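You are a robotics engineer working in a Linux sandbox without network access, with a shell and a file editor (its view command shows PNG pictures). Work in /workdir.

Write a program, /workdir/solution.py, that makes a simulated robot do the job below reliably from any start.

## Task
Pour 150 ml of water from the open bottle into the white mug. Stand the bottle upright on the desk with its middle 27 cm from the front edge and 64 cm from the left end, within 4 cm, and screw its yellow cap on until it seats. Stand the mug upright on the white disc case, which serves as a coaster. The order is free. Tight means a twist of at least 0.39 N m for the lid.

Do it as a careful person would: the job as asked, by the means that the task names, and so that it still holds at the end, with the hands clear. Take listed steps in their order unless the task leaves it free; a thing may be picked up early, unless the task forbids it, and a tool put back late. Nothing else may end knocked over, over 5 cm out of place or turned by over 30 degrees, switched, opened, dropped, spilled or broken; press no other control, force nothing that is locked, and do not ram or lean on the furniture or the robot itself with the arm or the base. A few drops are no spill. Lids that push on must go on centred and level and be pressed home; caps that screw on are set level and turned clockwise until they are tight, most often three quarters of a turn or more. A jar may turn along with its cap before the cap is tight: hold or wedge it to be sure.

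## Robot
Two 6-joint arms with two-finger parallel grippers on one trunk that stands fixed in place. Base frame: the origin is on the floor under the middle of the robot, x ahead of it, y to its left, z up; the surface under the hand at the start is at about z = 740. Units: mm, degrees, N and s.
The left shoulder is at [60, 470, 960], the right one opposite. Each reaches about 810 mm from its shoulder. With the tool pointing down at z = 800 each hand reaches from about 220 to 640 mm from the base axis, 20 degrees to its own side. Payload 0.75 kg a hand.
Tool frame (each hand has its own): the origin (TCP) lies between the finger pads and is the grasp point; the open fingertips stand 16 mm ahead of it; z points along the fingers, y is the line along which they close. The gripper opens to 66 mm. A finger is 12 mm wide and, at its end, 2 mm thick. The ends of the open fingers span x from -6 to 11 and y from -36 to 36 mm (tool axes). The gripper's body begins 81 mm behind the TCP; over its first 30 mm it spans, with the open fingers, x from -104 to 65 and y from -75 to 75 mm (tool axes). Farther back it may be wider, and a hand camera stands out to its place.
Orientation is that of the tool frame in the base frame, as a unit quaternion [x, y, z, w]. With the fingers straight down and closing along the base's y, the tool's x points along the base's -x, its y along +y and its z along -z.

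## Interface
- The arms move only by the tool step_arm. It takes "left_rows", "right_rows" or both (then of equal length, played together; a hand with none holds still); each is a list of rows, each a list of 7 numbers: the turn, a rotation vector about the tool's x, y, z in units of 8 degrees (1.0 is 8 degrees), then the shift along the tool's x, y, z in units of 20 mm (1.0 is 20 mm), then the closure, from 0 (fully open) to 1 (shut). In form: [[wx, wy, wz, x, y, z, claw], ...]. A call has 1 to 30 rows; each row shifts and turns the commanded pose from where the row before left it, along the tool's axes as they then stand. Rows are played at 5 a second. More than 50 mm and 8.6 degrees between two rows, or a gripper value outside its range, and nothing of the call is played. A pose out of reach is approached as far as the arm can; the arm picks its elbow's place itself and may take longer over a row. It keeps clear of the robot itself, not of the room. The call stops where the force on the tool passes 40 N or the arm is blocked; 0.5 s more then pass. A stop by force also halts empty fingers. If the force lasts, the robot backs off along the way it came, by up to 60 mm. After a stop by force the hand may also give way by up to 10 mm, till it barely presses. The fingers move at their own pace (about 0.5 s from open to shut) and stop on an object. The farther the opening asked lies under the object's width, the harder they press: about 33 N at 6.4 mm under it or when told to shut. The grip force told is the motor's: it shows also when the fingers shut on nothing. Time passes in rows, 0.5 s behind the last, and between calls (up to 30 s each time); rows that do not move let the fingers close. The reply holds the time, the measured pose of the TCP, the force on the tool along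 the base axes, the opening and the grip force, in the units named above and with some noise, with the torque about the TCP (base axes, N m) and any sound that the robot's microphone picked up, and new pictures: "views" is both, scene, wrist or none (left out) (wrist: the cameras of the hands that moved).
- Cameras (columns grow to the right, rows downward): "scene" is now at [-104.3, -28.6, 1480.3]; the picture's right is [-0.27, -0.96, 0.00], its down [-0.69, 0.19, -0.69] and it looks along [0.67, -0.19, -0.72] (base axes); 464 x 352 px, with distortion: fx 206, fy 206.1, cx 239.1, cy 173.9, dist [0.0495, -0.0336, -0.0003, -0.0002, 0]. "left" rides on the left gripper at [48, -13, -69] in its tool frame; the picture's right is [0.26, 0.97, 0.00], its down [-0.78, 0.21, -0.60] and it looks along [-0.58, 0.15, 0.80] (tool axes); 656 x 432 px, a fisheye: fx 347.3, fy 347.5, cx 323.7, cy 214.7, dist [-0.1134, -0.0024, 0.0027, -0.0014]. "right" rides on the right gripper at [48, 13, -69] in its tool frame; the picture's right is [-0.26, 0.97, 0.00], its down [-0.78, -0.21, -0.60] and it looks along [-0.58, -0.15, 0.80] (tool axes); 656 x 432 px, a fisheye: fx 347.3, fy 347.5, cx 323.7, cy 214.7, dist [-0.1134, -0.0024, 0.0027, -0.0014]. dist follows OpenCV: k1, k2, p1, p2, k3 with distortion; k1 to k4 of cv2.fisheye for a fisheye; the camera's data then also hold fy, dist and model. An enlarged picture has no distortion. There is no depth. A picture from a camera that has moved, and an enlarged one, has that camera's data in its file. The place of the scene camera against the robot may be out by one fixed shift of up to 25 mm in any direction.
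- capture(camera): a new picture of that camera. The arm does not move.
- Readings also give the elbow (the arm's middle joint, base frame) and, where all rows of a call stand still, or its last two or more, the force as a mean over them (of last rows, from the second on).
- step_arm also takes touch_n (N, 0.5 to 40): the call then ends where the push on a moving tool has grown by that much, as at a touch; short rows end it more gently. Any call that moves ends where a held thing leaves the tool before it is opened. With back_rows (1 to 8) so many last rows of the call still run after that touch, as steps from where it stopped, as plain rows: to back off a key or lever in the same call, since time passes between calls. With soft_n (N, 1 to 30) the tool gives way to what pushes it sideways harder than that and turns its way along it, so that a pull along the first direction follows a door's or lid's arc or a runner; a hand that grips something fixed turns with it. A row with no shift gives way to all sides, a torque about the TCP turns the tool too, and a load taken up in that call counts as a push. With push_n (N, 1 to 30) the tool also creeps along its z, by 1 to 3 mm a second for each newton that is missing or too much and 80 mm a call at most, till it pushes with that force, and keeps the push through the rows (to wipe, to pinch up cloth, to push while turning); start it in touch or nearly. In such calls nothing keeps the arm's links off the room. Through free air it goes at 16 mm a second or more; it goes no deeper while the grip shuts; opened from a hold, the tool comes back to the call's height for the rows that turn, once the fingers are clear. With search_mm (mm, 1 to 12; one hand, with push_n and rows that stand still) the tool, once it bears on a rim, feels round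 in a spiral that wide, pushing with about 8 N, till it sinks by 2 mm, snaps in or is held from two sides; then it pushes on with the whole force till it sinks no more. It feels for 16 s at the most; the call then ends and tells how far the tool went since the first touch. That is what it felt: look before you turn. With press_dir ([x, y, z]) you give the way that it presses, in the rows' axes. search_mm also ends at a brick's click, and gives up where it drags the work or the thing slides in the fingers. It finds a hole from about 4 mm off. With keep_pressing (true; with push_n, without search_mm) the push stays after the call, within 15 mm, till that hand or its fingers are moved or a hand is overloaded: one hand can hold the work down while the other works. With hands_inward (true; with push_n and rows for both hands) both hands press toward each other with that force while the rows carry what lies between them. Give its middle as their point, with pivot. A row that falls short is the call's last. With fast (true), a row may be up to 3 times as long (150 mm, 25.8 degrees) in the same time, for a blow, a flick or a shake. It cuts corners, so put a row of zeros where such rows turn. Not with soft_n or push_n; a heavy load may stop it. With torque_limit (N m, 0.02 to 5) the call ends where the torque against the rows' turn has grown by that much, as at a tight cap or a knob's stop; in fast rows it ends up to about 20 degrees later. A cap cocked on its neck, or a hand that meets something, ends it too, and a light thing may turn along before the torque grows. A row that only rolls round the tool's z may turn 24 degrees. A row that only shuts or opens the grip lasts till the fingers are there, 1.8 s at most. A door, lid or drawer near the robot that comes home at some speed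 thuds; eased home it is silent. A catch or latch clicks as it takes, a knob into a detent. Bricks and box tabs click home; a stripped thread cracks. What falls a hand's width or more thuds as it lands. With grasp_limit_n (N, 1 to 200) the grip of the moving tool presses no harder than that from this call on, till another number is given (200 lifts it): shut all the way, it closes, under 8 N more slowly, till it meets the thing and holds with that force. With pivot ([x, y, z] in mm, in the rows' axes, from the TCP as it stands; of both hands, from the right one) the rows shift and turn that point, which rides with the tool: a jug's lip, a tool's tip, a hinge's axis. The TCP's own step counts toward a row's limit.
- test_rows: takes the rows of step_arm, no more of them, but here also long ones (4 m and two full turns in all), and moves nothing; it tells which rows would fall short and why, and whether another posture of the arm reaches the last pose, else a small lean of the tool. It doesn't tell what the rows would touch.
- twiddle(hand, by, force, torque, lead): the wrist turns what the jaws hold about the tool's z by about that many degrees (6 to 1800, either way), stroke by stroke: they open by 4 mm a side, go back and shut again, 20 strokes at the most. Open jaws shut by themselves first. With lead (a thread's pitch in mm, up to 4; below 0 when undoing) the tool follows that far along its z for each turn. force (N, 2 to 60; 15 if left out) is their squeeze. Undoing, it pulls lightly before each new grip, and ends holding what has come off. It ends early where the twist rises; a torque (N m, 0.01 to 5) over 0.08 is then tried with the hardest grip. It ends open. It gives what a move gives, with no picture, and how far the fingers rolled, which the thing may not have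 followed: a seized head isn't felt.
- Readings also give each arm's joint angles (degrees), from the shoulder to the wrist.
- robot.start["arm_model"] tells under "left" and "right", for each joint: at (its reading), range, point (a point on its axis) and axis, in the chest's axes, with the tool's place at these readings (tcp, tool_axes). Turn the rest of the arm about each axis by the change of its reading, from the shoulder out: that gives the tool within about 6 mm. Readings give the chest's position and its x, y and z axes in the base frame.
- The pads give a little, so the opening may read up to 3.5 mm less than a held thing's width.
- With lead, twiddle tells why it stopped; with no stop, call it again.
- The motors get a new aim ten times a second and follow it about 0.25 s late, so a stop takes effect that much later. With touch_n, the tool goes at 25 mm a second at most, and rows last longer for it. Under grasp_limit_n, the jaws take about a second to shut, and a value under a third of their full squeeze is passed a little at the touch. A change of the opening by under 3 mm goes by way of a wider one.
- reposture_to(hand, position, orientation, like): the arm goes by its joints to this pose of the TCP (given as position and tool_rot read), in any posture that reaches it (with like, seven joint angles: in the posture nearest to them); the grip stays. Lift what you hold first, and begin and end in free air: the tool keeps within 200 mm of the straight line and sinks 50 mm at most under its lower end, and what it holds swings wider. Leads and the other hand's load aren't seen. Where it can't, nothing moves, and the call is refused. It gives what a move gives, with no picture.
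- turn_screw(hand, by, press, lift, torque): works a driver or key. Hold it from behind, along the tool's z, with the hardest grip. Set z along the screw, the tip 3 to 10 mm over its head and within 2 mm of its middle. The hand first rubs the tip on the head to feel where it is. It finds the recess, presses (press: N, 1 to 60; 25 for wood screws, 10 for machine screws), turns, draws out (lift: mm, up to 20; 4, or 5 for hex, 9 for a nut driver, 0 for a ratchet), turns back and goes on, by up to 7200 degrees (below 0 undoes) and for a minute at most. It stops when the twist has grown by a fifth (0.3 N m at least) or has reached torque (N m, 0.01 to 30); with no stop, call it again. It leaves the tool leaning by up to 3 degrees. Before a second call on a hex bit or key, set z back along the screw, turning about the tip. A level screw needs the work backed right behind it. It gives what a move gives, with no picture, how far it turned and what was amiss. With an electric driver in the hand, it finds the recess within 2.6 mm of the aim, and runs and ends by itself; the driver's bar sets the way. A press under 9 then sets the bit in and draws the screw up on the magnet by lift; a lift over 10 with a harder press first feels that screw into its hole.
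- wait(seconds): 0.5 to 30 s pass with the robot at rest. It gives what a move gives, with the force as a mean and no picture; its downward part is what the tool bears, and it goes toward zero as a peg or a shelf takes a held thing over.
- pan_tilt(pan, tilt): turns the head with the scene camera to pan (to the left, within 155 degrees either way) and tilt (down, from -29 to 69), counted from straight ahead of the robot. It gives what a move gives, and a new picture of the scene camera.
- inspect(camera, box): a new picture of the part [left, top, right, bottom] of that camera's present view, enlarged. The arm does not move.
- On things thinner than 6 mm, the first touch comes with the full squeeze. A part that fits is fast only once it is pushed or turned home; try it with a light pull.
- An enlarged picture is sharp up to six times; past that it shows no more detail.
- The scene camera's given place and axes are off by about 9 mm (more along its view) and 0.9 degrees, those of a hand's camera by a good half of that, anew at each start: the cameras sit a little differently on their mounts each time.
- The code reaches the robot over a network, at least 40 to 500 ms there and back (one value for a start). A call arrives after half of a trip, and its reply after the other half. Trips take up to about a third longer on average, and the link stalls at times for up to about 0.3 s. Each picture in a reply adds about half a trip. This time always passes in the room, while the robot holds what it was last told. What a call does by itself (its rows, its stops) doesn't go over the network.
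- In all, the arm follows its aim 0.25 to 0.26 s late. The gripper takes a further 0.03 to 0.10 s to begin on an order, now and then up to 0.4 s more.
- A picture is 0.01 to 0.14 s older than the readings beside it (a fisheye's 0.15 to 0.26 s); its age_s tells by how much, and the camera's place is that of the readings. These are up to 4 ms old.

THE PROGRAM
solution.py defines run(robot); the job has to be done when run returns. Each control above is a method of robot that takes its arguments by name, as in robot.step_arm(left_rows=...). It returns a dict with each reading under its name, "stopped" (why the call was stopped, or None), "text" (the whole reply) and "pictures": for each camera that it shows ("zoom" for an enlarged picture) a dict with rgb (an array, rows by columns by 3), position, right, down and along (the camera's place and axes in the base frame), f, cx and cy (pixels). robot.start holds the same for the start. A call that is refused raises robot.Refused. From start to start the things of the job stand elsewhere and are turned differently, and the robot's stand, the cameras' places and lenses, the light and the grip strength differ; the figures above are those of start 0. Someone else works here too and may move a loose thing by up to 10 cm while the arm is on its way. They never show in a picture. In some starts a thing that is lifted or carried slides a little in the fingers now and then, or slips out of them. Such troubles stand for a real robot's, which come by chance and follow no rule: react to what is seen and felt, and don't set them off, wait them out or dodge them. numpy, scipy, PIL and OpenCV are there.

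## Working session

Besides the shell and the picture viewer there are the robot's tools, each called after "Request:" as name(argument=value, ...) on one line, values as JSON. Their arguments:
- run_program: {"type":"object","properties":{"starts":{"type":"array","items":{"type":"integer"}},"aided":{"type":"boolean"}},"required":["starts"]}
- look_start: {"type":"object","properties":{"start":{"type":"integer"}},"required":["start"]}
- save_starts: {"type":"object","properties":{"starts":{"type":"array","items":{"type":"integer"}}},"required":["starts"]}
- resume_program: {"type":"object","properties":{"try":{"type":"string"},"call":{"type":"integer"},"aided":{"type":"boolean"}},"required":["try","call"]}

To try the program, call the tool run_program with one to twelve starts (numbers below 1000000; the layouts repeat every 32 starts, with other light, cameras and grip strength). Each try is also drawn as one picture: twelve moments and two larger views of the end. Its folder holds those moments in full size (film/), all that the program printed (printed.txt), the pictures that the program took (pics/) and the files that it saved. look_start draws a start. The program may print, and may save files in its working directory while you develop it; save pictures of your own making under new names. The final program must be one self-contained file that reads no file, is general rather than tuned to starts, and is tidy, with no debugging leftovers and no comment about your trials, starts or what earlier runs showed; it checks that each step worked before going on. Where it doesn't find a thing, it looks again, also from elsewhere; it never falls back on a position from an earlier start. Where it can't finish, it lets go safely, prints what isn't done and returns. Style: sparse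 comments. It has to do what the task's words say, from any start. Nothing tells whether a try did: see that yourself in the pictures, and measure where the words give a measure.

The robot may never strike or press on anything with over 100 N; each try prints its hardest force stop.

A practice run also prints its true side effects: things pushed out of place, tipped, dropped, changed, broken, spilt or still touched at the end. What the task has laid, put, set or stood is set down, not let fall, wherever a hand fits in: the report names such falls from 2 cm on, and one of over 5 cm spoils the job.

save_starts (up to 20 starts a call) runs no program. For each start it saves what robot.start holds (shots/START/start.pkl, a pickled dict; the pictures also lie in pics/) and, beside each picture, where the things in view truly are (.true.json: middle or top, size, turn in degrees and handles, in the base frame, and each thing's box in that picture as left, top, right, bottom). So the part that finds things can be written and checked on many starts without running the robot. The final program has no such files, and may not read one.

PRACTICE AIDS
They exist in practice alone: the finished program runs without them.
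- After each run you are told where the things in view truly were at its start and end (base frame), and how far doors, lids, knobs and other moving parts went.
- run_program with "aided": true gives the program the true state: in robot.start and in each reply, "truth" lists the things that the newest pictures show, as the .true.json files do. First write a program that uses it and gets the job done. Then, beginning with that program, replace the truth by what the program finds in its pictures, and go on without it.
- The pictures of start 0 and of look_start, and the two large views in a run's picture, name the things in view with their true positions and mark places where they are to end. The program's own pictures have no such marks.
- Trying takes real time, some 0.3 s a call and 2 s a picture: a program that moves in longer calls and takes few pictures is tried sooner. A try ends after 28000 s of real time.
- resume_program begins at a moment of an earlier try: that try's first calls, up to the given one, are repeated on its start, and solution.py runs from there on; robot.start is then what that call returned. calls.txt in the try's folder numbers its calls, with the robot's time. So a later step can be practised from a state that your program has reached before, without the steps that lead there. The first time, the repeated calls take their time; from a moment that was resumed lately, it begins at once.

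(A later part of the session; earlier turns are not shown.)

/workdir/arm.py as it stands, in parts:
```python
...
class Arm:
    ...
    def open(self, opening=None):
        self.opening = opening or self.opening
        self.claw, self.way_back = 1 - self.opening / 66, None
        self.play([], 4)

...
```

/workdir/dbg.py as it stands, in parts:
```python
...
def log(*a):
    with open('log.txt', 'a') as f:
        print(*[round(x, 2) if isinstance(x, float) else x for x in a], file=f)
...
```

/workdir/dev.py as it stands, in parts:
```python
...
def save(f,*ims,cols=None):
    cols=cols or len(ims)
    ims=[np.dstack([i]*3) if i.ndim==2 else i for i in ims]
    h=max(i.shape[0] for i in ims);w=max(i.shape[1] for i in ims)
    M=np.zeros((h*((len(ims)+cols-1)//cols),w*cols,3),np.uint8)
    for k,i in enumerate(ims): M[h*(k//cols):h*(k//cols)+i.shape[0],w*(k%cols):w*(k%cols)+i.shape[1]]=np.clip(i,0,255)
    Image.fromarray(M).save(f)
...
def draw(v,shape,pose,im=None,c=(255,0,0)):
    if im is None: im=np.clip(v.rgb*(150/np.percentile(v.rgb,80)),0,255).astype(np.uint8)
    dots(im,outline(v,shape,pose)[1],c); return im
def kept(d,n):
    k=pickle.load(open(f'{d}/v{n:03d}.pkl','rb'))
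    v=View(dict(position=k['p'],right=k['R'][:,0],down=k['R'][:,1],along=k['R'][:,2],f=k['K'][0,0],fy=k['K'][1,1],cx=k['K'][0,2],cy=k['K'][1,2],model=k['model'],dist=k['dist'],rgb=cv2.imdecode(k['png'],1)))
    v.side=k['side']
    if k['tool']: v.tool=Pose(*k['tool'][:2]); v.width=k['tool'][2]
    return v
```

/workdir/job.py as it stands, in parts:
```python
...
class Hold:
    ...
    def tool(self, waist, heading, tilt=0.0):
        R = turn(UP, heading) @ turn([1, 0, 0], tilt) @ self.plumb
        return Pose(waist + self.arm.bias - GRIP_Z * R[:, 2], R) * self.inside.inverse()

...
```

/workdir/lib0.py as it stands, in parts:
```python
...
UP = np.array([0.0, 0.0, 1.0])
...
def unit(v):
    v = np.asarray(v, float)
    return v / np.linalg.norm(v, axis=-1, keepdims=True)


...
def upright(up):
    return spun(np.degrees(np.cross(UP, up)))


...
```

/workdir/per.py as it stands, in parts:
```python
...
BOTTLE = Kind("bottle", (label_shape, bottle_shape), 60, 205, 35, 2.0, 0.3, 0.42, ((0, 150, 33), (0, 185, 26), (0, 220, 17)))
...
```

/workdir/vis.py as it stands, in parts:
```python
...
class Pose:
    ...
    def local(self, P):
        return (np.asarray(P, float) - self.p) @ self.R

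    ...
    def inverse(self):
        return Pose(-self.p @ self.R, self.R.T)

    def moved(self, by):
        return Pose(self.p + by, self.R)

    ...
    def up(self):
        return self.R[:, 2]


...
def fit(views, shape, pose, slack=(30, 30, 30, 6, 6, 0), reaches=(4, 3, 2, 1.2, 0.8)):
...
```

```bash
cd /workdir && sed -n '331,$p' job.py
```

```text
        arm.leave()
        log_true(self.robot, 'mug', 'disc case')
        self.find(MUG)
        self.recheck(COASTER)
        check(self.mug_seated(), "the mug isn't on the middle of the case")

    def workable(self, place, margin):
        """Whether the left hand can hold the bottle there while the right one works on its top."""
        above = top_hold(place + self.right.bias + CROWN * UP, UP, self.right.radial(place), 45)
        return self.right.room([above]) > margin and self.side_heading(self.left, place, margin=margin) is not None

    def station(self):
        return self.free_place(self.goal + [-70, 70, 0], {MUG: 160, CAP: 160}, lambda place: self.workable(place, 10))

    def watch_pour(self, hold):
        """How far the bottle's ring and tilt are from what the arm reads, and the level in the mug, if it shows."""
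        hold.arm.check_load()
        guess, mug = hold.bottle(), self.at[MUG]
        view = self.head.look([guess(LABEL_LOW * UP), guess(MOUTH * UP), mug(MUG_H * UP)], 45)
        bottle = best(view, bottle_shape, guess, grid((36, 1.5), (36, 1.5), (0, 1)), 1.5)
        bottle = fit([view], bottle_shape, bottle, (10, 10, 10, 4, 4, 0), (6, 4, 3, 2, 1.2, 0.8))
        ring = on_level(view.p, bottle(RING_LOW * UP), guess(RING_LOW * UP)[2])
        rim = fit([view], mug_shape, mug, (10, 10, 10, 0.5, 0.5, 0))
        level, score = waterline(view, rim)
        log('watch', bottle.score, 'ring off', ring - guess(RING_LOW * UP), 'tilt', float(np.degrees(np.arccos(guess.up[2]))), float(np.degrees(np.arccos(bottle.up[2]))), 'rim', rim.score, rim.p - mug.p, 'level', level, score); log_true(self.robot, 'bottle')
        check(rim.score > 0.3 and apart(rim(MUG_H * UP), mug(MUG_H * UP)) < 15, "the mug has been moved")
        check(bottle.score > 0.15, "the bottle isn't seen over the mug")
        skew = np.degrees(np.arccos(bottle.up[2])) - REST_TILT
        return ring - guess(RING_LOW * UP), skew, level if score > 0.35 else None

    def pour(self):
        if self.level > LEVEL - 4:
            return
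        self.find(BOTTLE, MUG, CAP)
        station, arm, mug = self.station(), self.right, self.at[MUG].p
        heading = bearing(mug - self.head.view.p) + 40
        hold = self.take_bottle(arm)
        self.carry(hold, mug + 150 * along(heading + 90), heading)
        self.recheck(MUG)
        drift = np.zeros(3)

        def poised(tilt):
            reach = np.interp(tilt, [45, 70], [146, 119])
            return hold.tool(mug - drift + reach * along(heading + 90) + (MUG_H + 32) * UP, heading, tilt)

        arm.through([poised(tilt) for tilt in (0, 25, 45, 58)], speed=8, spin=3, within=6)
        drift = self.watch_pour(hold)[0]
        arm.go(poised(REST_TILT), speed=4, spin=1.5, within=5)
        # The level shows only while nothing flows, so the water goes in by doses, each at a steeper tilt.
        tilt, way_back = None, arm.way_back
        for _ in range(12):
            arm.way_back = list(way_back)
            seen, skew, level = self.watch_pour(hold)
            self.level = level or self.level
            if self.level > LEVEL - 2 or level is None and tilt and tilt + skew > FIRST_TILT + 2:
                break
            if apart(seen, drift) > 4:
                drift = seen
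                arm.go(poised(REST_TILT), speed=4, within=5)
                continue
            tilt = FIRST_TILT - skew if tilt is None else tilt + ((LEVEL - 1.8 - level) / RISE if level else 1.0)
            arm.go(poised(77), spin=2)
            arm.go(poised(tilt), spin=0.5, rest=15)
            log('dose', tilt, float(np.degrees(np.arccos(hold.bottle().up[2])))); log_true(self.robot, 'bottle')
            arm.go(poised(REST_TILT), spin=3, rest=8)
        arm.through([poised(tilt) for tilt in (45, 25, 0)], speed=8, spin=3)
        hold.renew()
        self.put_bottle(hold, station)
        self.gauge()
        check(self.level > LEVEL - 4, "there is too little water in the mug")

    def gauge(self):
        view = self.head.look([self.at[MUG](MUG_H * UP)], 55)
        level, score = waterline(view, fit([view], mug_shape, self.at[MUG], (10, 10, 10, 0.5, 0.5, 0)))
        log('gauge', level, score)
        if score > 0.35:
            self.level = level

    def take_top(self, kind, thing, heights, span):
        """Closes the right hand on the cap from above."""
        arm, heading = self.right, bearing(-self.right.goal.R[:, 0])
        for above in heights:
            arm.go(top_hold(thing(kind.high * UP), thing.up, heading, above), speed=above / 5, within=1 + above / 20)
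            thing, span = arm.see(kind, thing, span, 3), 5
        arm.go(top_hold(thing(kind.high * UP), thing.up, heading, 1), speed=3, within=1.5)
        arm.close(CAP_WIDTH)
        return thing

    def hover(self, kind, roll, back=0):
        arm, place = self.right, self.at[kind].p + self.right.bias
        arm.park()
        arm.open(48)
        arm.go(arm.drawn_in(Pose([*(place - back * along(arm.radial(place)))[:2], SAFE_Z - 30], attitude(arm.radial(place), 0))))
        self.recheck(kind)
        arm.roll_by(roll, spin=8, rest=2)
        return Pose(place)

    def take_cap(self):
        """Lifts the cap; gives its rim in the tool's frame, and the desk's height and normal as this arm has them."""
        arm = self.right
        cap = self.at[CAP](CAP_H * UP) + arm.bias
        other = self.left.pose(HAND[:, :3]) - self.left.bias + arm.bias
        posts = self.posts(arm, BOTTLE, MUG) + list(np.c_[other + np.outer(HAND[:, 3], UP), HAND[:, 3]])
        rooms = {roll: arm.room([top_hold(cap, UP, arm.radial(cap) - roll)], posts) for roll in range(-150, 121, 30)}
        roll = max(rooms, key=lambda roll: min(rooms[roll], 10) - roll / 100)
        log('cap rooms', roll, np.round(list(rooms.values())))
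        check(rooms[roll] > -6, "the right hand has no way to the cap")
        cap = self.take_top(CAP, self.hover(CAP, roll), (75, 35, 15), 40)
        log_true(self.robot, 'lid')
        cap = arm.see(CAP, cap, 4, 3)
        rim = arm.pose.local(cap.p)
        arm.lift(CARRY)
        return rim, cap.p[2], cap.up, roll

    def set_cap(self):
        arm = self.right
        # The held cap hides much of the hand's view, so the neck is looked for first.
        neck = arm.see(NECK, self.hover(BOTTLE, 0, 25), 45, 1)
        log_true(self.robot, 'bottle')
        rim, floor, up, roll = self.take_cap()
        neck = Pose([*neck.p[:2], floor], upright(up))
        R = upright(up) @ attitude(arm.radial(neck.p) - roll, 0)

        def over(gap):
            return Pose(neck((MOUTH + gap) * UP) - R @ rim, R)

        arm.go(Pose([*arm.goal.p[:2], over(45).p[2]], arm.goal.R), speed=18, within=8)
        arm.go(over(40), speed=18, within=5)
        arm.check_load()
        held = arm.see(CAP, arm.pose * Pose(rim, turn([1, 0, 0], 180)), 4)
        log('rim', rim, arm.pose.local(held.p))
        rim = arm.pose.local(held.p)
        for gap, span in ((30, 20), (14, 5), (5, 4)):
            neck = stood(NECK, arm.see(NECK, neck, span, 1), arm.eye.p, floor)
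            arm.go(over(gap), speed=3, within=1 + gap / 15)
            log_true(self.robot, 'lid', 'bottle')
        arm.check_load()
        neck = stood(NECK, arm.see(NECK, neck, 4, 1), arm.eye.p, floor)
        seat = over(-SEAT)
        arm.sink(seat)
        log('sunk', arm.pose.p - seat.p); log_true(self.robot, 'lid', 'bottle')
        check(arm.pose.p[2] < seat.p[2] + 3, "the cap doesn't go onto the neck")
        return neck, rim

    def screw(self, neck, pivot):
        arm, turned = self.right, 0
        for _ in range(4):
            twists = []
            while arm.roll < 150:
                rise = twists[-1] - min(twists[0], 0.15) if twists else 0
                step = 4 if rise > 0.15 else 10 if turned > 190 or self.capped else 25
                arm.roll_by(step, pivot, spin=5)
                arm.check_load()
                turned += step
                twists.append(arm.twist)
                log('twist', turned, float(twists[-1])); log_true(self.robot, 'lid', 'bottle')
                rise = np.array(twists) - min(twists[0], 0.15)
                check(self.capped or turned > 130 or rise[-1] < 0.3, "the cap jams")
                if rise[-1] > 1.35 * TIGHT or len(rise) > 4 and rise[-4:].min() > 1.08 * TIGHT:
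                    self.capped, arm.way_back = True, None
                    return
            self.capped = True
            arm.open()
            arm.go(Pose(arm.pose.p + 25 * UP, arm.goal.R), speed=5, within=3)
            arm.roll_by(-150 - arm.roll, spin=8)
            neck, pivot = self.take_top(TOP, neck, (25, 15), 8), (0, 0, 0)
        raise Missed("the cap doesn't get tight")

    def close_bottle(self):
        if self.tight:
            return
        self.find(BOTTLE, MUG)
        place = self.at[BOTTLE].p
        if self.capped and self.spot(TOP, self.at[BOTTLE]).score < TOP.sure:
            self.capped = False
        if not self.capped:
            self.find(CAP)
        if not self.workable(place, 0) or not self.capped and apart(place, self.at[CAP].p) < 140:
            station = self.station()
            self.put_bottle(self.take_bottle(self.right), station)
            self.find(BOTTLE)
        hold = self.take_bottle(self.left)
        if self.capped:
            self.screw(self.take_top(TOP, self.hover(BOTTLE, -150), (45, 25, 15), 25), (0, 0, 0))
        else:
            self.screw(*self.set_cap())
        self.right.leave()
        self.tight = True
        log_true(self.robot, 'lid', 'bottle')
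        self.put_bottle(hold, self.goal)

    def stand_bottle(self):
        self.find(BOTTLE, MUG)
        if apart(self.at[BOTTLE].p, self.goal) > 18:
            arm = self.left if self.side_heading(self.right, self.at[BOTTLE].p) is None else self.right
            self.put_bottle(self.take_bottle(arm), self.goal)
            self.find(BOTTLE)
            check(apart(self.at[BOTTLE].p, self.goal) < 18, "the bottle stands off its place")

    def set_up(self):
        for arm in self.arms:
            arm.calibrate()
        self.measure_desk()

    def let_go(self):
        for arm in (self.right, self.left):
            for _ in range(3):
                try:
                    arm.leave()
                    break
                except (Missed, self.robot.Refused) as trouble:
                    print(f"withdrawing the {arm.side} hand: {trouble}")
                    arm.way_back = None

    def attempt(self, step):
        for _ in range(TRIES):
            try:
                log('=====', step.__name__)
                step()
                return True
            except (Missed, self.robot.Refused) as trouble:
                print(f"{step.__name__}: {trouble}")
                log('MISSED', trouble); log_true(self.robot, 'lid', 'bottle', 'mug')
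                self.let_go()
        return False


TRIES = 3


def run(robot):
    robot = Tape(robot, *TAPE)
    job = Job(robot)
    steps = [(job.set_up, "finding the things"), (job.seat_mug, "standing the mug on the case"),
             (job.pour, "pouring the water"), (job.close_bottle, "screwing the cap on"),
             (job.seat_mug, "checking the mug"), (job.stand_bottle, "standing the bottle in its place")]
    for i, (step, _) in enumerate(steps):
        if not job.attempt(step):
            print("Not done:", "; ".join(what for _, what in steps[i:]))
            return
    print(f"Done, with about {(job.level - MUG_FLOOR) * ML_PER_MM:.0f} ml in the mug.")
```

```bash
cd /workdir && cat dev.py t7.py lg.py t16.py && grep -n "MISSED" -B14 runs/022_start4/log.txt | cut -c1-220 | head -60
```

```text
import json,glob,os,pickle
exec(open('/workdir/lib0.py').read()+open('/workdir/vis.py').read()+open('/workdir/per.py').read())
from PIL import Image
np.set_printoptions(precision=2,suppress=True,linewidth=200)
def pic(f):
    j=json.load(open(f[:-4]+'.json')); j['rgb']=np.array(Image.open(f).convert('RGB')); return j
def load(f): return View(pic(f))
def pics(d,kind='zoom'): return sorted(glob.glob(f'{d}/pics/*_{kind}.png'))
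def truth(d): return {t['name']:t for t in json.load(open(d+'/truth.json'))}
def recs(d): return [json.loads(l) for l in open(d+'/rec.txt')]
def grab(img,uv):
    uv=np.asarray(uv,np.float32)
    return cv2.remap(img,uv[...,0],uv[...,1],cv2.INTER_LINEAR)
def save(f,*ims,cols=None):
    cols=cols or len(ims)
    ims=[np.dstack([i]*3) if i.ndim==2 else i for i in ims]
    h=max(i.shape[0] for i in ims);w=max(i.shape[1] for i in ims)
    M=np.zeros((h*((len(ims)+cols-1)//cols),w*cols,3),np.uint8)
    for k,i in enumerate(ims): M[h*(k//cols):h*(k//cols)+i.shape[0],w*(k%cols):w*(k%cols)+i.shape[1]]=np.clip(i,0,255)
    Image.fromarray(M).save(f)
def dots(img,uv,c=(255,0,0)):
    for u in np.asarray(uv).reshape(-1,2):
        if np.all(np.abs(u)<5000): cv2.circle(img,tuple(int(round(x*16)) for x in u),8,c,-1,cv2.LINE_AA,4)

def draw(v,shape,pose,im=None,c=(255,0,0)):
    if im is None: im=np.clip(v.rgb*(150/np.percentile(v.rgb,80)),0,255).astype(np.uint8)
    dots(im,outline(v,shape,pose)[1],c); return im
def kept(d,n):
    k=pickle.load(open(f'{d}/v{n:03d}.pkl','rb'))
    v=View(dict(position=k['p'],right=k['R'][:,0],down=k['R'][:,1],along=k['R'][:,2],f=k['K'][0,0],fy=k['K'][1,1],cx=k['K'][0,2],cy=k['K'][1,2],model=k['model'],dist=k['dist'],rgb=cv2.imdecode(k['png'],1)))
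    v.side=k['side']
    if k['tool']: v.tool=Pose(*k['tool'][:2]); v.width=k['tool'][2]
    return v
from dev import *
import sys
d=sys.argv[1]; cols=int(sys.argv[2]); sc=float(sys.argv[3])
ims=[]
for n in sys.argv[4:]:
    v=kept('runs/'+d,int(n)); im=np.clip(v.rgb*(170/np.percentile(v.rgb,85)),0,255).astype(np.uint8)
    im=cv2.resize(im,None,fx=sc,fy=sc,interpolation=cv2.INTER_AREA); cv2.putText(im,n,(4,16),0,.5,(255,0,0),1); ims.append(im)
save('pics/m.png',*ims,cols=cols)
import sys,re
# lg.py RUN 'from1>>from2' nlines [mode: b brief, m with last move of each group, a all] [back]
L=open('runs/'+sys.argv[1]+'/log.txt').read().split('\n')
n=int(sys.argv[3]); mode=sys.argv[4] if len(sys.argv)>4 else 'b'; i0=-1
for a in sys.argv[2].split('>>'): i0=next(i for i,l in enumerate(L) if a in l and i>i0)
i0-=int(sys.argv[5]) if len(sys.argv)>5 else 0
out=[]; view=''
ismove=lambda l: l.startswith(('left #','right #'))
goal=lambda l: l.split('goal')[1].split('err')[0] if ismove(l) else None
for i,l in enumerate(L[i0:],i0):
    l=re.sub(r'stops so far: \d+, the hardest at \d+ N','',l)
    if l.startswith('  view'): view=l.split()[1]; continue
    if ismove(l):
        said=l.split(' w ')[1].split(' ',1)[1].strip()
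        if mode=='b' and not said: continue
        if mode=='m' and not said and i+1<len(L) and goal(L[i+1])==goal(l): continue
        l=re.sub(r' t \S+ goal','',l).replace('right #','R').replace('left #','L')
    l=re.sub(r'\[64.0, 64.0, 213.0\]|\[32.0, 32.0, 13.0\]|\[116.0, 78.0, 95.0\]|np.float64|water (?=b)|\[\[.*|\(the readings are.*','',l); l=re.sub(r'\.0\b','',l); l=re.sub(r'\.([ \]])',r'\1',l); l=re.sub(r' +',' ',l).replace('[ ','[').replace(' ]',']')
    l=re.sub(r'-?\d{3,}\.\d',lambda m:'%.0f'%float(m[0]),l)
    if view and l.startswith((' see',' spot','watch','gauge')): l+=' v'+view
    out.append(l[:170])
print('\n'.join(out[:n]))
import sys,time,pickle,json
exec(''.join(open(f).read() for f in ('lib0.py','vis.py','per.py','dbg.py','arm.py','job.py')))
def log(*a): pass
class R: pass
err=np.array([*map(float,sys.argv[1:3]),0]) if len(sys.argv)>2 else np.zeros(3)
for s in range(32):
    r=R(); r.start=pickle.load(open(f'shots/{s}/start.pkl','rb'))
    T={}
    for c in ['scene','left','right']:
        for t in json.load(open(f'shots/{s}/pics/000_{c}.true.json'))['things']: T[t['name']]=t
    j=Job(r); C=np.array(T['sealed white disc case']['centre'])-5*UP; off=C-[540,0,740]
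    for a in j.arms: a.bias=err
    m=T['mug']; z=lambda p: np.array([p[0],p[1],740.])
    j.at={COASTER:Pose(C),MUG:Pose(z(m['centre']-19*along(m['yaw'])),turn(UP,m['yaw'])),BOTTLE:Pose(z(T['water bottle']['centre'])),CAP:Pose(off+[310,-200,740])}
    j.goal=off+[390,-120,740]; t0=time.time()
    f=lambda p: p and (p.arm.side[0],round(p.room),round(p.first-p.arm.radial(j.at[MUG].p+err)),round(p.last-p.arm.radial(C+err)),p.side,p.lean)
    h=lambda a,p,*k: (lambda x: x if x is None else round(x-a.radial(p+err)))(j.side_heading(a,p,*k))
    o=f'{s} {off[:2].astype(int)} '
    try:
        p=j.plan_pinch()
        if not p:
            ways=j.pinches()[:40:8]
            pl=j.free_place(j.goal,{MUG:175,COASTER:175,CAP:85},lambda q: any(j.pinch_room(w,q)>0.7*w.room for w in ways)); o+=f'clear h {h(j.right,j.at[BOTTLE].p)} to {(pl-j.goal)[:2]} '; j.at[BOTTLE]=Pose(pl); p=j.plan_pinch()
        o+=f'{f(p)} '
        if p: j.at[MUG]=Pose(C+10*UP,turn(UP,m['yaw']+p.last-p.first))
        st=j.station(); o+=f'h {h(j.right,j.at[BOTTLE].p)} st {(st-j.goal)[:2]} {h(j.right,st)} {h(j.left,st)} G {h(j.left,j.goal,slice(4,5))} {h(j.left,j.goal)} d {apart(st,j.right.shoulder):.0f} {time.time()-t0:.1f}s'
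    except Missed as e: o+=str(e)
    print(o)
238-right #173 t 286.6 goal [307.5 -12.3 857. ] err [-0.7  4.2 42.6] [ 2.8 -1.9 -0. ] F [-4. -6.  4.] q [ 51.  28. 122. -37. -55.  14.] w 56.4 
239-right #174 t 287.9 goal [307.5 -12.3 857. ] err [-0.4  1.9 36.8] [ 1.7 -1.1  0.1] F [-5. -4.  2.] q [ 51.  29. 122. -38. -54.  15.] w 56.4 
240-right #175 t 289.3 goal [307.5 -12.3 857. ] err [-0.2  1.1 29.1] [ 0.8 -0.5  0.1] F [-2. -2.  3.] q [ 51.  30. 122. -38. -54.  15.] w 56.3 
241-right #176 t 290.6 goal [307.5 -12.3 857. ] err [-0.3 -0.3 19.4] [ 0.   0.1 -0.1] F [-3. -5.  4.] q [ 51.  31. 122. -38. -54.  15.] w 56.3 
242-right #177 t 291.9 goal [307.5 -12.3 857. ] err [-0.4 -1.4 11.3] [-0.2  0.2 -0.2] F [-4. -5.  5.] q [ 51.  32. 122. -37. -55.  14.] w 56.4 
243-right #178 t 293.3 goal [307.5 -12.3 857. ] err [ 0.3 -2.2  3.5] [-0.3  0.3 -0.1] F [-7. -7.  6.] q [ 50.  33. 122. -37. -56.  14.] w 56.3 
244-right #179 t 298.5 goal [307.5 -12.3 857. ] err [ 1.9 -0.1 -9.4] [ 1.  -0.2 -0.1] F [-6. -7. 11.] q [ 50.  36. 120. -36. -58.  12.] w 56.3 
245-right #180 t 300.2 goal [309.4 -12.4 847.6] err [ 0.  -0.4 -2.7] [-0.5 -0.   0.2] F [-5. -4.  5.] q [ 50.  37. 120. -36. -58.  12.] w 66.1 
246-right #181 t 304.2 goal [309.4 -12.4 927.6] err [  2.    1.4 -19.4] [-1.6  0.7  0.1] F [  6.   7. -11.] q [ 50.  25. 121. -42. -49.  21.] w 66.1 
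247-right #182 t 306.7 goal [ 309.4  -12.4 1055. ] err [  1.3   2.  -22.9] [-2.3  0.7  0. ] F [  2.  -0. -10.] q [ 50.  12. 120. -44. -48.  31.] w 66.1 
248-right #183 t 308.5 goal [ 515.5 -405.9 1059.9] err [  3.1   3.1 -14. ] [-0.3  1.8  0.6] F [12.  2. -7.] q [  8.  -2. 136.  -1. -42.   0.] w 66.1 
249-   TRUE water bottle [329.0, -31.0, 846.0] [64.0, 64.0, 213.0] -6.0 0 [740.0, 953.0]
250-  view 66 None
251-gauge 35.48 1.0
252:MISSED there is too little water in the mug
--
286-  view 76 right
287-   see bottle [312.9 -17.7 740.9] [-1.7 -1.7] 0.51 in tool [-103.8   -1.1  -20.5]
288-  view 77 None
289-   spot bottle [333.1 -28.6 756.1] 0.39
290-bias right [-15.3  10.6 -21.8]
291-   TRUE water bottle [332.0, -31.0, 847.0] [64.0, 64.0, 213.0] -6.0 0 [740.0, 953.0]
292-right #210 t 346.7 goal [307.8 -22.  867.9] err [ -0.1  -0.8 -20.6] [-1.4  1.2  0.1] F [  7.   7. -18.] q [ 45.  38. 118. -52. -63.  19.] w 57.4 
293-right #211 t 348.0 goal [307.8 -22.  867.9] err [  0.3  -0.7 -13.1] [-0.9  0.8 -0.2] F [  7.   5. -15.] q [ 45.  37. 118. -52. -63.  19.] w 57.4 
294-right #212 t 349.4 goal [307.8 -22.  867.9] err [ 0.8  0.4 -6.5] [-0.4  0.3 -0.1] F [ 10.   8. -16.] q [ 45.  36. 118. -52. -63.  19.] w 57.4 
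295-  view 78 right
296-   see bottle [311.7 -18.5 761.7] [-1.3 -1.5] 0.49 in tool [-103.8   -1.2  -20.6]
297-right #214 t 355.9 goal [428.1 129.4 865.1] err [2.9 0.6 9.8] [ 0.9 -1.3  0.2] F [ -7. -16.   8.] q [ 65.  54.  71.  47. -34. -39.] w 55.4 
298-  view 79 right
299-   see bottle [426.2 128.8 776.2] [ 0.9 -0.7] 0.11 in tool [-104.6   -6.1  -22.2]
300:MISSED the right hand's camera lost sight of the bottle
--
346-  view 90 None
347-  view 91 None
348-   spot bottle [625.5 -80.  769.4] 0.17
349-  view 92 None
350-   spot bottle [ 740.9 -204.5  760.6] 0.2
351-  view 93 None
352-   spot bottle [ 642.9 -346.   757.4] 0.08
353-left #258 t 420.9 goal [ 300.  140. 1095.] err [-1.1  0.7 -6.9] [0.5 0.2 0.2] F [-10.  14. -10.] q [54. 10. 71.  0. 99. 19.] w 43.2 
354-  view 94 left
355-left #260 t 424.4 goal [ 400.   470.1 1099.9] err [  4.5  -1.5 -11. ] [ 0.1  2.1 -0.1] F [17. -1.  7.] q [ 0. -1. 86. -0. 97.  0.] w 43.2 
356-right #261 t 428.1 goal [ 400.  -469.9 1099.9] err [-0.1  0.9 -6.6] [0.2 0.7 0.1] F [-10.   1.  -8.] q [ 0. -3. 87.  0. 97. -0.] w 65.9 
357-right #262 t 431.6 goal [ 300. -240. 1095.] err [ 0.1 -1.2 -3.4] [-0.5  0.6 -0.1] F [-7. -8. -7.] q [44. -4. 89.  0. 96.  9.] w 65.9 
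358-  view 95 right
359-right #264 t 434.8 goal [ 400.  -469.9 1099.9] err [-1.   1.7 -3.9] [0.1 0.7 0. ] F [-12.   0. -10.] q [ 0. -3. 87.  0. 97.  0.] w 65.9 
360:MISSED the bottle is nowhere to be seen
```

```bash
cd /workdir && python3 t7.py 022_start4 2 0.7 78 79 && python3 lg.py 022_start4 'view 79' 14 m
```

```text
 see bottle [426 129 776] [0.9 -0.7] 0.11 in tool [-105 -6.1 -22.2] v79
MISSED the right hand's camera lost sight of the bottle
 TRUE bottle [436, 113, 848] -62 5 [739, 957]
 TRUE mug [557, -13, 798] -55 0 [750, 845] 
 TRUE lid [310, -200, 746] -90 0 [740, 753]
R217 [428 129 865] err [2.9 0.8 9.8] [0.9 -1.4 0.2] F [-6 -15 7] q [65 54 71 47 -34 -39] w 55.4 
R219 [428 129 865] err [-0.4 2.9 9.2] [1.2 -0.9 0.4] F [6 14 1] q [62 53 75 26 -30 -23] w 55.4 
R223 [396 115 865] err [2.5 -0.4 8] [0.4 -0.9 -0.2] F [10 10 6] q [61 48 86 8 -33 -9] w 55.5 
R226 [367 92.7 865] err [-3.5 2.6 6.8] [1.2 0.7 0.7] F [3 8 9] q [60 44 96 -10 -39 6] w 55.4 
R227 [341 62.1 865] err [2.5 0.9 5.9] [1.3 0.2 -0] F [7 14 9] q [56 40 104 -25 -46 13] w 55.4 
R228 [322 24.2 865] err [3.3 0.9 7] [1.3 0 -0.3] F [7 12 10] q [52 37 112 -39 -54 17] w 55.4 
R232 [311 -19.6 865] err [-1 1.2 0.8] [0 -0.7 -0.2] F [11 -0 10] q [46 35 118 -53 -60 19] w 55.4 
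R235 [308 -22 868] err [-5.2 1.6 -2.5] [-0.7 0.2 0.3] F [8 2 9] q [46 35 119 -52 -62 19] w 55.4 
R236 [303 -20.4 865] err [-10.6 0.3 -6.7] [-1.1 1.8 0.9] F [2 1 4] q [47 35 120 -53 -62 20] w 65.9 
```

View /workdir/pics/m.png

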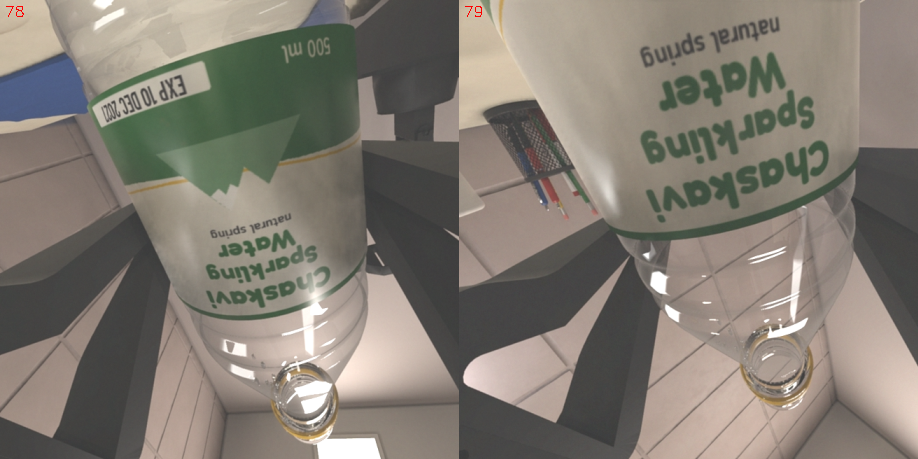

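```bash
cd /workdir && cat > t27.py <<'E'
from dev import *
d='runs/022_start4'
a=kept(d,78); b=kept(d,79)
g=2.0
def see(view,guess):
    for shape in BOTTLE.shapes: guess=fit([view],shape,guess,(30,30,30,6,6,0),g*np.array([2.5,2,1.5,1,.6,.4]))
    return guess
p=see(a,Pose([311.7,-18.5,761.7],upright(unit([-1.3/57,-1.5/57,1])))); print(p.p,p.score)
inside=a.tool.inverse()*p
ims=[]
for v in (a,b):
    guess=v.tool*inside
    res=[]
    for dz in range(6,-50,-6):
        f=see(v,guess.moved(dz*guess.up)); res.append(f)
        print(dz,f.p,f.up[:2]*57.3,round(f.score,2),guess.local(f(100*UP)))
    f=max(res,key=lambda f:f.score)
    ims.append(draw(v,bottle_shape,f))
save('pics/m.png',*ims)
E
python3 t27.py
```

```text
[311.71 -18.49 761.67] 0.48628854043671355
6 [311.46 -19.66 766.1 ] [-1.23 -0.73] 0.4 [  0.02   0.23 104.45]
0 [311.71 -18.51 761.67] [-1.32 -1.46] 0.49 [  0.    -0.01 100.  ]
-6 [311.75 -14.15 753.6 ] [-1.24 -3.94] 0.33 [-0.01 -0.19 91.73]
-12 [311.61 -13.82 753.78] [-1.18 -4.04] 0.32 [-0.03 -0.03 91.9 ]
-18 [314.39 -10.93 749.3 ] [-2.62 -5.56] 0.3 [ 0.12  0.07 87.09]
-24 [306.42 -22.08 729.6 ] [1.85 0.75] 0.13 [-0.49 -0.55 67.93]
-30 [310.34 -11.93 731.22] [-0.23 -4.55] 0.16 [-0.17  0.39 69.27]
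-36 [306.85 -23.77 729.23] [1.7  1.81] 0.13 [-0.34 -0.41 67.52]
-42 [310.99 -15.24 719.51] [-0.56 -2.4 ] 0.19 [-0.36  0.54 57.77]
-48 [307.48 -19.88 715.19] [ 0.03 -2.11] 0.25 [-2.94 -3.7  53.64]
6 [425.7  127.8  782.49] [ 1.25 -0.16] 0.11 [ -0.69  -4.66 107.64]
0 [425.24 126.83 776.73] [ 0.7  -1.35] 0.13 [  0.52  -7.88 101.92]
-6 [422.62 121.17 773.02] [1.51 0.67] 0.14 [  1.26 -10.28  98.24]
-12 [441.21 127.84 756.21] [-3.71  0.03] 0.24 [ 2.5   0.03 80.89]
-18 [440.54 128.   755.99] [-3.54 -0.02] 0.25 [ 2.2  -0.22 80.71]
-24 [442.35 130.2  756.69] [-4.02 -0.66] 0.26 [ 2.01  1.24 81.31]
-30 [425.96 120.06 741.34] [-0.86  1.08] 0.34 [ -0.08 -12.1   66.64]
-36 [428.35 122.84 736.28] [-2.1 -0.4] 0.29 [ -0.26 -11.95  61.54]
-42 [428.32 122.78 736.26] [-2.08 -0.38] 0.29 [ -0.25 -11.98  61.52]
-48 [430.5  124.96 731.62] [-3.24 -1.62] 0.26 [ -0.32 -11.99  56.75]
```

```bash
cd /workdir && python3 lg.py 022_start8 '===== close_bottle>>cap rooms' 62 m 8
```

```text
R295 [400 -470 1100] err [-0.6 0.6 -7.5] [0 1.3 0.2] F [-5 0 -6] q [0 -3 87 0 97 -0] w 47.7 
R296 [333 -44.8 1025] err [-1.1 -3.1 -7.2] [-0.9 0.5 -0.4] F [-14 -22 -10] q [57 32 52 0 98 0] w 47.7 
 spot bottle [309 -24.8 762] 0.5 v101
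R298 [333 -44.8 1025] err [-0.7 -1.9 -6.6] [-0.8 0.6 -0.4] F [-13 -21 -9] q [57 32 52 0 98 0] w 47.7 
 see bottle's neck [307 -18.4 737] [0 -0] 0.54 in tool [-11.2 36.2 79.2] v102
 TRUE bottle [313, -20, 847] 144 0 [740, 953]
cap rooms -150 [20 20 20 20 20 20 20 20 20 20]
R302 [400 -470 1100] err [4 1.1 -11.2] [0 2.1 0.2] F [14 0 4] q [0 -1 86 0 97 0] w 47.7 
R303 [342 -204 1025] err [-1.7 -4.2 -4.5] [-0.9 1 -0.5] F [-12 -11 -6] q [43 6 90 0 85 0] w 47.7 
 spot cap [307 -207 751] 0.91 v103
R305 [342 -204 1025] err [-1 -1.4 -4.3] [-0.6 0.6 -0.2] F [-3 -3 1] q [43 6 90 -0 85 -150] w 47.7 
R306 [342 -204 843] err [-0.5 1.9 1] [-0.1 0.1 0.1] F [2 3 6] q [44 18 109 -0 53 -150] w 47.7 
 see cap [298 -195 743] [0.3 -1] 0.88 in tool [-39.5 -16.7 87.5] v104
R308 [299 -196 797] err [1.5 0.1 1] [-0.3 -0.3 -0] F [3 2 6] q [48 20 117 1 42 -145] w 47.7 
 see cap [303 -204 739] [0.3 -1.3] 0.8 in tool [1.2 9.3 45.7] v105
R311 [303 -205 773] err [0.1 -0.1 -0.7] [-0.1 -0.1 -0] F [3 5 6] q [47 24 119 1 36 -148] w 47.7 
 see cap [307 -206 740] [0.4 -1] 0.82 in tool [4.7 1.7 18.9] v106
R320 [307 -206 760] err [4.2 2.6 -1.1] [0.6 -0.4 -0.7] F [1 1 3] q [46 26 118 2 35 -148] w 30.1 
 TRUE lid [308, -199, 747] -90 0 [740, 753]
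 see cap [307 -204 742] [1.2 -1] 0.61 in tool [-4.1 -0.3 4.3] v107
R324 [307 -206 785] err [1.2 0.3 -4.1] [-0.1 0.1 -0.4] F [6 6 -9] q [46 23 118 2 39 -148] w 30.1 
R325 [307 -206 1017] err [3.7 4 -7.8] [-0.5 0.6 -0.4] F [0 -1 -10] q [46 2 97 1 81 -147] w 30.1 
R329 [316 -21.1 1012] err [-0.6 -0.3 -8.1] [-0.8 0.4 0] F [12 20 3] q [60 35 49 2 97 -152] w 30.1 
 see cap [311 -23.7 986] [3.2 -0.2] 0.54 in tool [-4.2 -0.2 4.5] v108
rim [-4.4 -0.3 17.3] [-4.5 -0.4 17.5]
 see bottle's neck [300 -22.3 744] [1.2 -1] 0.61 in tool [-10.2 -1.2 58.5] v109
R334 [309 -25.2 1002] err [-0.1 -0.4 -2.2] [-0.5 0.1 0.1] F [-2 -3 -10] q [60 32 54 1 94 -151] w 30.1 
 TRUE bottle [313, -20, 847] 144 0 [740, 953]
 TRUE lid [308, -20, 985] -76 3 [977, 993]
 see bottle's neck [300 -22.4 744] [1.2 -1.1] 0.67 in tool [-2.4 -0.5 53.8] v110
R337 [308 -25.2 986] err [0.2 0.7 1.7] [0 -0.1 -0] F [16 25 6] q [60 32 57 2 90 -151] w 30.1 
 TRUE bottle [313, -20, 847] 144 0 [740, 953]
 TRUE lid [309, -19, 973] -76 3 [965, 980]
 see bottle's neck [302 -22.9 744] [1.3 -1.1] 0.67 in tool [-2.4 1.3 41.8] v111
R341 [310 -25.5 977] err [-0 0.7 1.3] [0.3 -0.1 0.1] F [13 24 5] q [60 32 59 2 88 -151] w 30.1 
 TRUE bottle [313, -20, 847] 144 0 [740, 953]
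 TRUE lid [310, -20, 963] -76 3 [956, 971]
 see bottle's neck [302 -22.7 744] [1.3 -1.2] 0.6 in tool [-2.4 1.1 32.2] v112
R360 [310 -25.5 965] err [0.7 1.1 8.6] [0.9 -0.4 -0] F [9 16 25] q [60 31 61 2 86 -152] w 30.1 
sunk [0.7 1.1 8.6]
 TRUE bottle [314, -20, 847] 144 0 [740, 953]
 TRUE lid [311, -19, 959] -76 3 [951, 967]
MISSED the cap doesn't go onto the neck
 TRUE bottle [314, -20, 847] 144 0 [740, 953]
 TRUE mug [558, -27, 798] -52 0 [750, 845] 
 TRUE lid [311, -19, 959] -76 3 [951, 967]
R363 [310 -25.5 977] err [-0.4 -0.4 -3.1] [0.2 0.2 0.1] F [-9 -13 1] q [60 32 60 2 88 -152] w 30.1 
R365 [308 -25.2 986] err [-0.1 -2.2 -8.2] [-1.2 0.7 0.1] F [-8 -13 -4] q [60 32 58 2 90 -151] w 30.1 
R366 [309 -25.2 1002] err [0.2 -1.1 -5.6] [-0.8 0.5 0.1] F [-13 -24 -8] q [60 32 55 2 93 -151] w 30.1 
R367 [316 -21.1 1012] err [-1.7 -0.4 -5.1] [-0.7 0.4 0] F [-15 -26 -10] q [60 35 49 2 97 -151] w 30.1 
R368 [307 -206 1017] err [1.2 2.3 -10.4] [-1.4 1.8 -0.1] F [12 14 4] q [46 3 97 1 82 -147] w 30.1 
R371 [307 -206 785] err [0.4 1.5 -26.2] [0.1 0.1 -0] F [1 1 12] q [46 26 118 2 35 -148] w 30.1 
R372 [308 -205 759] err [1.9 -5.9 0.4] [-0.6 0.2 0.1] F [5 -5 17] q [46 26 118 1 36 -149] w 46.2 
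R373 [308 -205 839] err [-7 -7.9 -17.8] [-1.9 1.8 0] F [-1 -2 -10] q [46 17 117 2 48 -148] w 47.8 
R374 [308 -205 1055] err [-0.8 -1 -19.1] [-1.8 2 -0.1] F [-0 -1 -9] q [46 2 92 1 88 -147] w 47.8 
R375 [400 -470 1100] err [2.2 1.1 -16.1] [0.1 2.9 0.5] F [-1 1 -10] q [0 -1 87 0 97 -0] w 47.8 
L376 [322 -18.3 855] err [0.5 -1.8 -2.6] [0.1 0 -0.1] F [0 -1 1] q [50 42 111 -40 -60 18] w 66 
L377 [322 -18.3 935] err [1.9 -2.2 -15] [0.8 0.8 -0.1] F [7 -8 -10] q [50 30 113 -44 -53 27] w 66 
L378 [322 -18.3 1055] err [2.7 -4.4 -19.5] [1.4 1.2 -0.2] F [-1 2 -9] q [50 18 111 -49 -48 37] w 66 
L379 [515 406 1060] err [3 -2.9 -12.5] [0 1.5 -0.7] F [13 -2 -5] q [8 -2 136 -1 -43 1] w 66 
===== close_bottle
 spot bottle [307 -24.8 760] 0.56 v114
```

```bash
cd /workdir && cat > t28.py <<'E'
import sys,re,numpy as np
np.set_printoptions(precision=1,suppress=True,linewidth=200)
num=lambda s: np.array([float(x) for x in re.findall(r'-?\d+\.?\d*',s)])
for d in sys.argv[1:]:
    L=open(d+'/log.txt').read().split('\n')
    for i,l in enumerate(L):
        if not l.startswith('sunk'): continue
        j=max(k for k in range(i) if "see bottle's neck" in L[k])
        lid=next(L[k] for k in range(j,0,-1) if 'TRUE lid' in L[k]); bot=next(L[k] for k in range(j,0,-1) if 'TRUE water bottle' in L[k])
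        mv=next(L[k] for k in range(j,0,-1) if L[k].startswith('right #'))
        rim=next(L[k] for k in range(j,0,-1) if L[k].startswith('rim '))
        q=num(mv.split(' q ')[1].split(']')[0]); err=num(mv.split('err')[1].split(']')[0]); 
        h=np.radians(q[0]-q[5]+180); X=np.array([np.cos(h),np.sin(h)]); Y=np.array([X[1],-X[0]])
        a,b=num(lid),num(bot); o=a[:2]-b[:2]-err[:2]
        lid2=num(L[i+2]); bot2=num(L[i+1])
        print(d[5:],'off',np.array([o@X,o@Y]),'tilt',a[7],b[7],'rim',num(rim)[3:],'neck',num(L[j].split('in tool')[1]),'q4',q[2],'roll',q[5],l,'after',lid2[:2]-bot2[:2],lid2[2],lid2[7])
E
python3 t28.py runs/021_* runs/022_*
```

```text
021_start11 off [-1.1 -0. ] tilt 1.0 0.0 rim [ 0.3 -0.1 19.1] neck [ 1.7  0.3 32.2] q4 62.0 roll -150.0 sunk [ 0.4 -0.7  0.7] after [ 0. -1.] 953.0 1.0
021_start12 off [-1.8 -0.3] tilt 0.0 0.0 rim [ 0.3 -0.1 20.5] neck [ 2.8 -0.5 31.7] q4 62.0 roll -148.0 sunk [1.1 0.5 2.9] after [0. 0.] 953.0 0.0
021_start14 off [-0.3  1.7] tilt 2.0 0.0 rim [ 0.8 -0.2 21.6] neck [ 1.4 -1.5 35.4] q4 76.0 roll -152.0 sunk [ 0.6  0.7 -1.1] after [ 0. -1.] 953.0 1.0
021_start15 off [-1.4 -0.3] tilt 1.0 0.0 rim [-0.6 -0.  20.9] neck [ 1.4 -0.6 33.9] q4 60.0 roll -149.0 sunk [0.5 0.5 1. ] after [0. 0.] 953.0 0.0
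021_start16 off [-0.7 -0.5] tilt 0.0 0.0 rim [ 0.4  0.  18.7] neck [ 1.4 -0.2 31.7] q4 63.0 roll -150.0 sunk [0.4 0.3 1.2] after [-1.  0.] 953.0 1.0
021_start19 off [0.9 0.7] tilt 1.0 0.0 rim [-2.   0.  20.3] neck [-2.4 -1.3 33.8] q4 60.0 roll -152.0 sunk [ 0.5 -0.8 -0.1] after [0. 0.] 953.0 1.0
021_start3 off [0.1 0.8] tilt 0.0 0.0 rim [-0.9 -0.  18.9] neck [-1.6 -0.4 32.1] q4 62.0 roll -150.0 sunk [-0.3 -0.1 -0.6] after [ 0. -1.] 953.0 0.0
021_start7 off [1.5 0.5] tilt 0.0 0.0 rim [-1.6 -0.1 20.1] neck [-2.1 -0.4 35.2] q4 39.0 roll -152.0 sunk [-0.  -0.   0.3] after [0. 1.] 953.0 0.0
022_start1 off [-1.9 -1.2] tilt 1.0 0.0 rim [ 1.3 -0.  18.5] neck [ 1.   1.5 33.2] q4 66.0 roll -151.0 sunk [0.8 0.7 1.5] after [0. 0.] 953.0 0.0
022_start13 off [-2.6 -0.7] tilt 1.0 0.0 rim [ 1.4 -0.  18.5] neck [ 3.3  0.3 31.5] q4 63.0 roll -150.0 sunk [1.5 0.5 2.1] after [-1.  0.] 953.0 0.0
022_start17 off [-1.3 -1.1] tilt 0.0 0.0 rim [-0.3 -0.1 18.5] neck [ 0.1  0.8 32.9] q4 59.0 roll -150.0 sunk [0.1 0.3 1.2] after [-1.  0.] 953.0 1.0
022_start20 off [1.2 1. ] tilt 1.0 0.0 rim [ 0.8 -0.  16.9] neck [ 0.2  0.  33.6] q4 59.0 roll -149.0 sunk [-1.2  0.1  0.1] after [0. 0.] 953.0 0.0
022_start23 off [-1.4 -0.7] tilt 0.0 0.0 rim [ 0.9 -0.1 17.7] neck [ 2.9  0.6 31.7] q4 61.0 roll -150.0 sunk [0.7 0.7 1.4] after [-1.  0.] 953.0 0.0
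022_start26 off [0.8 1.4] tilt 1.0 0.0 rim [ 0.1 -0.1 22. ] neck [ 0.4 -0.8 33.4] q4 72.0 roll -149.0 sunk [-0.2 -0.2  0.5] after [ 1. -1.] 953.0 1.0
022_start27 off [-0.5  0.5] tilt 0.0 0.0 rim [ 0.6 -0.1 18.4] neck [ 2.7 -0.2 31.9] q4 68.0 roll -149.0 sunk [0.7 0.  0.9] after [ 0. -1.] 953.0 1.0
022_start6 off [-2.1 -2.2] tilt 1.0 0.0 rim [ 1.8 -0.  17.6] neck [ 1.2  1.3 39.8] q4 60.0 roll -151.0 sunk [-0.3 -0.2 -1. ] after [-2.  0.] 953.0 1.0
022_start8 off [-2.9 -0.9] tilt 3.0 0.0 rim [-4.5 -0.4 17.5] neck [-2.4  1.1 32.2] q4 59.0 roll -151.0 sunk [0.7 1.1 8.6] after [-3.  1.] 959.0 3.0
022_start8 off [-3.  -1.3] tilt 3.0 0.0 rim [ 2.6 -0.2 17.9] neck [ 3.5  1.6 34. ] q4 63.0 roll -151.0 sunk [0.6 0.3 8.1] after [-4.  0.] 959.0 3.0
022_start8 off [-3.1 -2.1] tilt 3.0 0.0 rim [ 3.8 -0.1 19. ] neck [ 5.6  0.7 35.9] q4 64.0 roll -151.0 sunk [0.3 0.6 8.4] after [-3.  2.] 959.0 3.0
```

```bash
cd /workdir && python3 t7.py 022_start24 2 0.6 87 88 && cp pics/m.png pics/m1.png && python3 t7.py 022_start8 2 0.6 108 112 && python3 -c "
from PIL import Image
a,b=Image.open('pics/m1.png'),Image.open('pics/m.png'); m=Image.new('RGB',(max(a.width,b.width),a.height+b.height)); m.paste(a,(0,0)); m.paste(b,(0,a.height)); m.save('pics/m.png')"
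```

```text
(no output)
```

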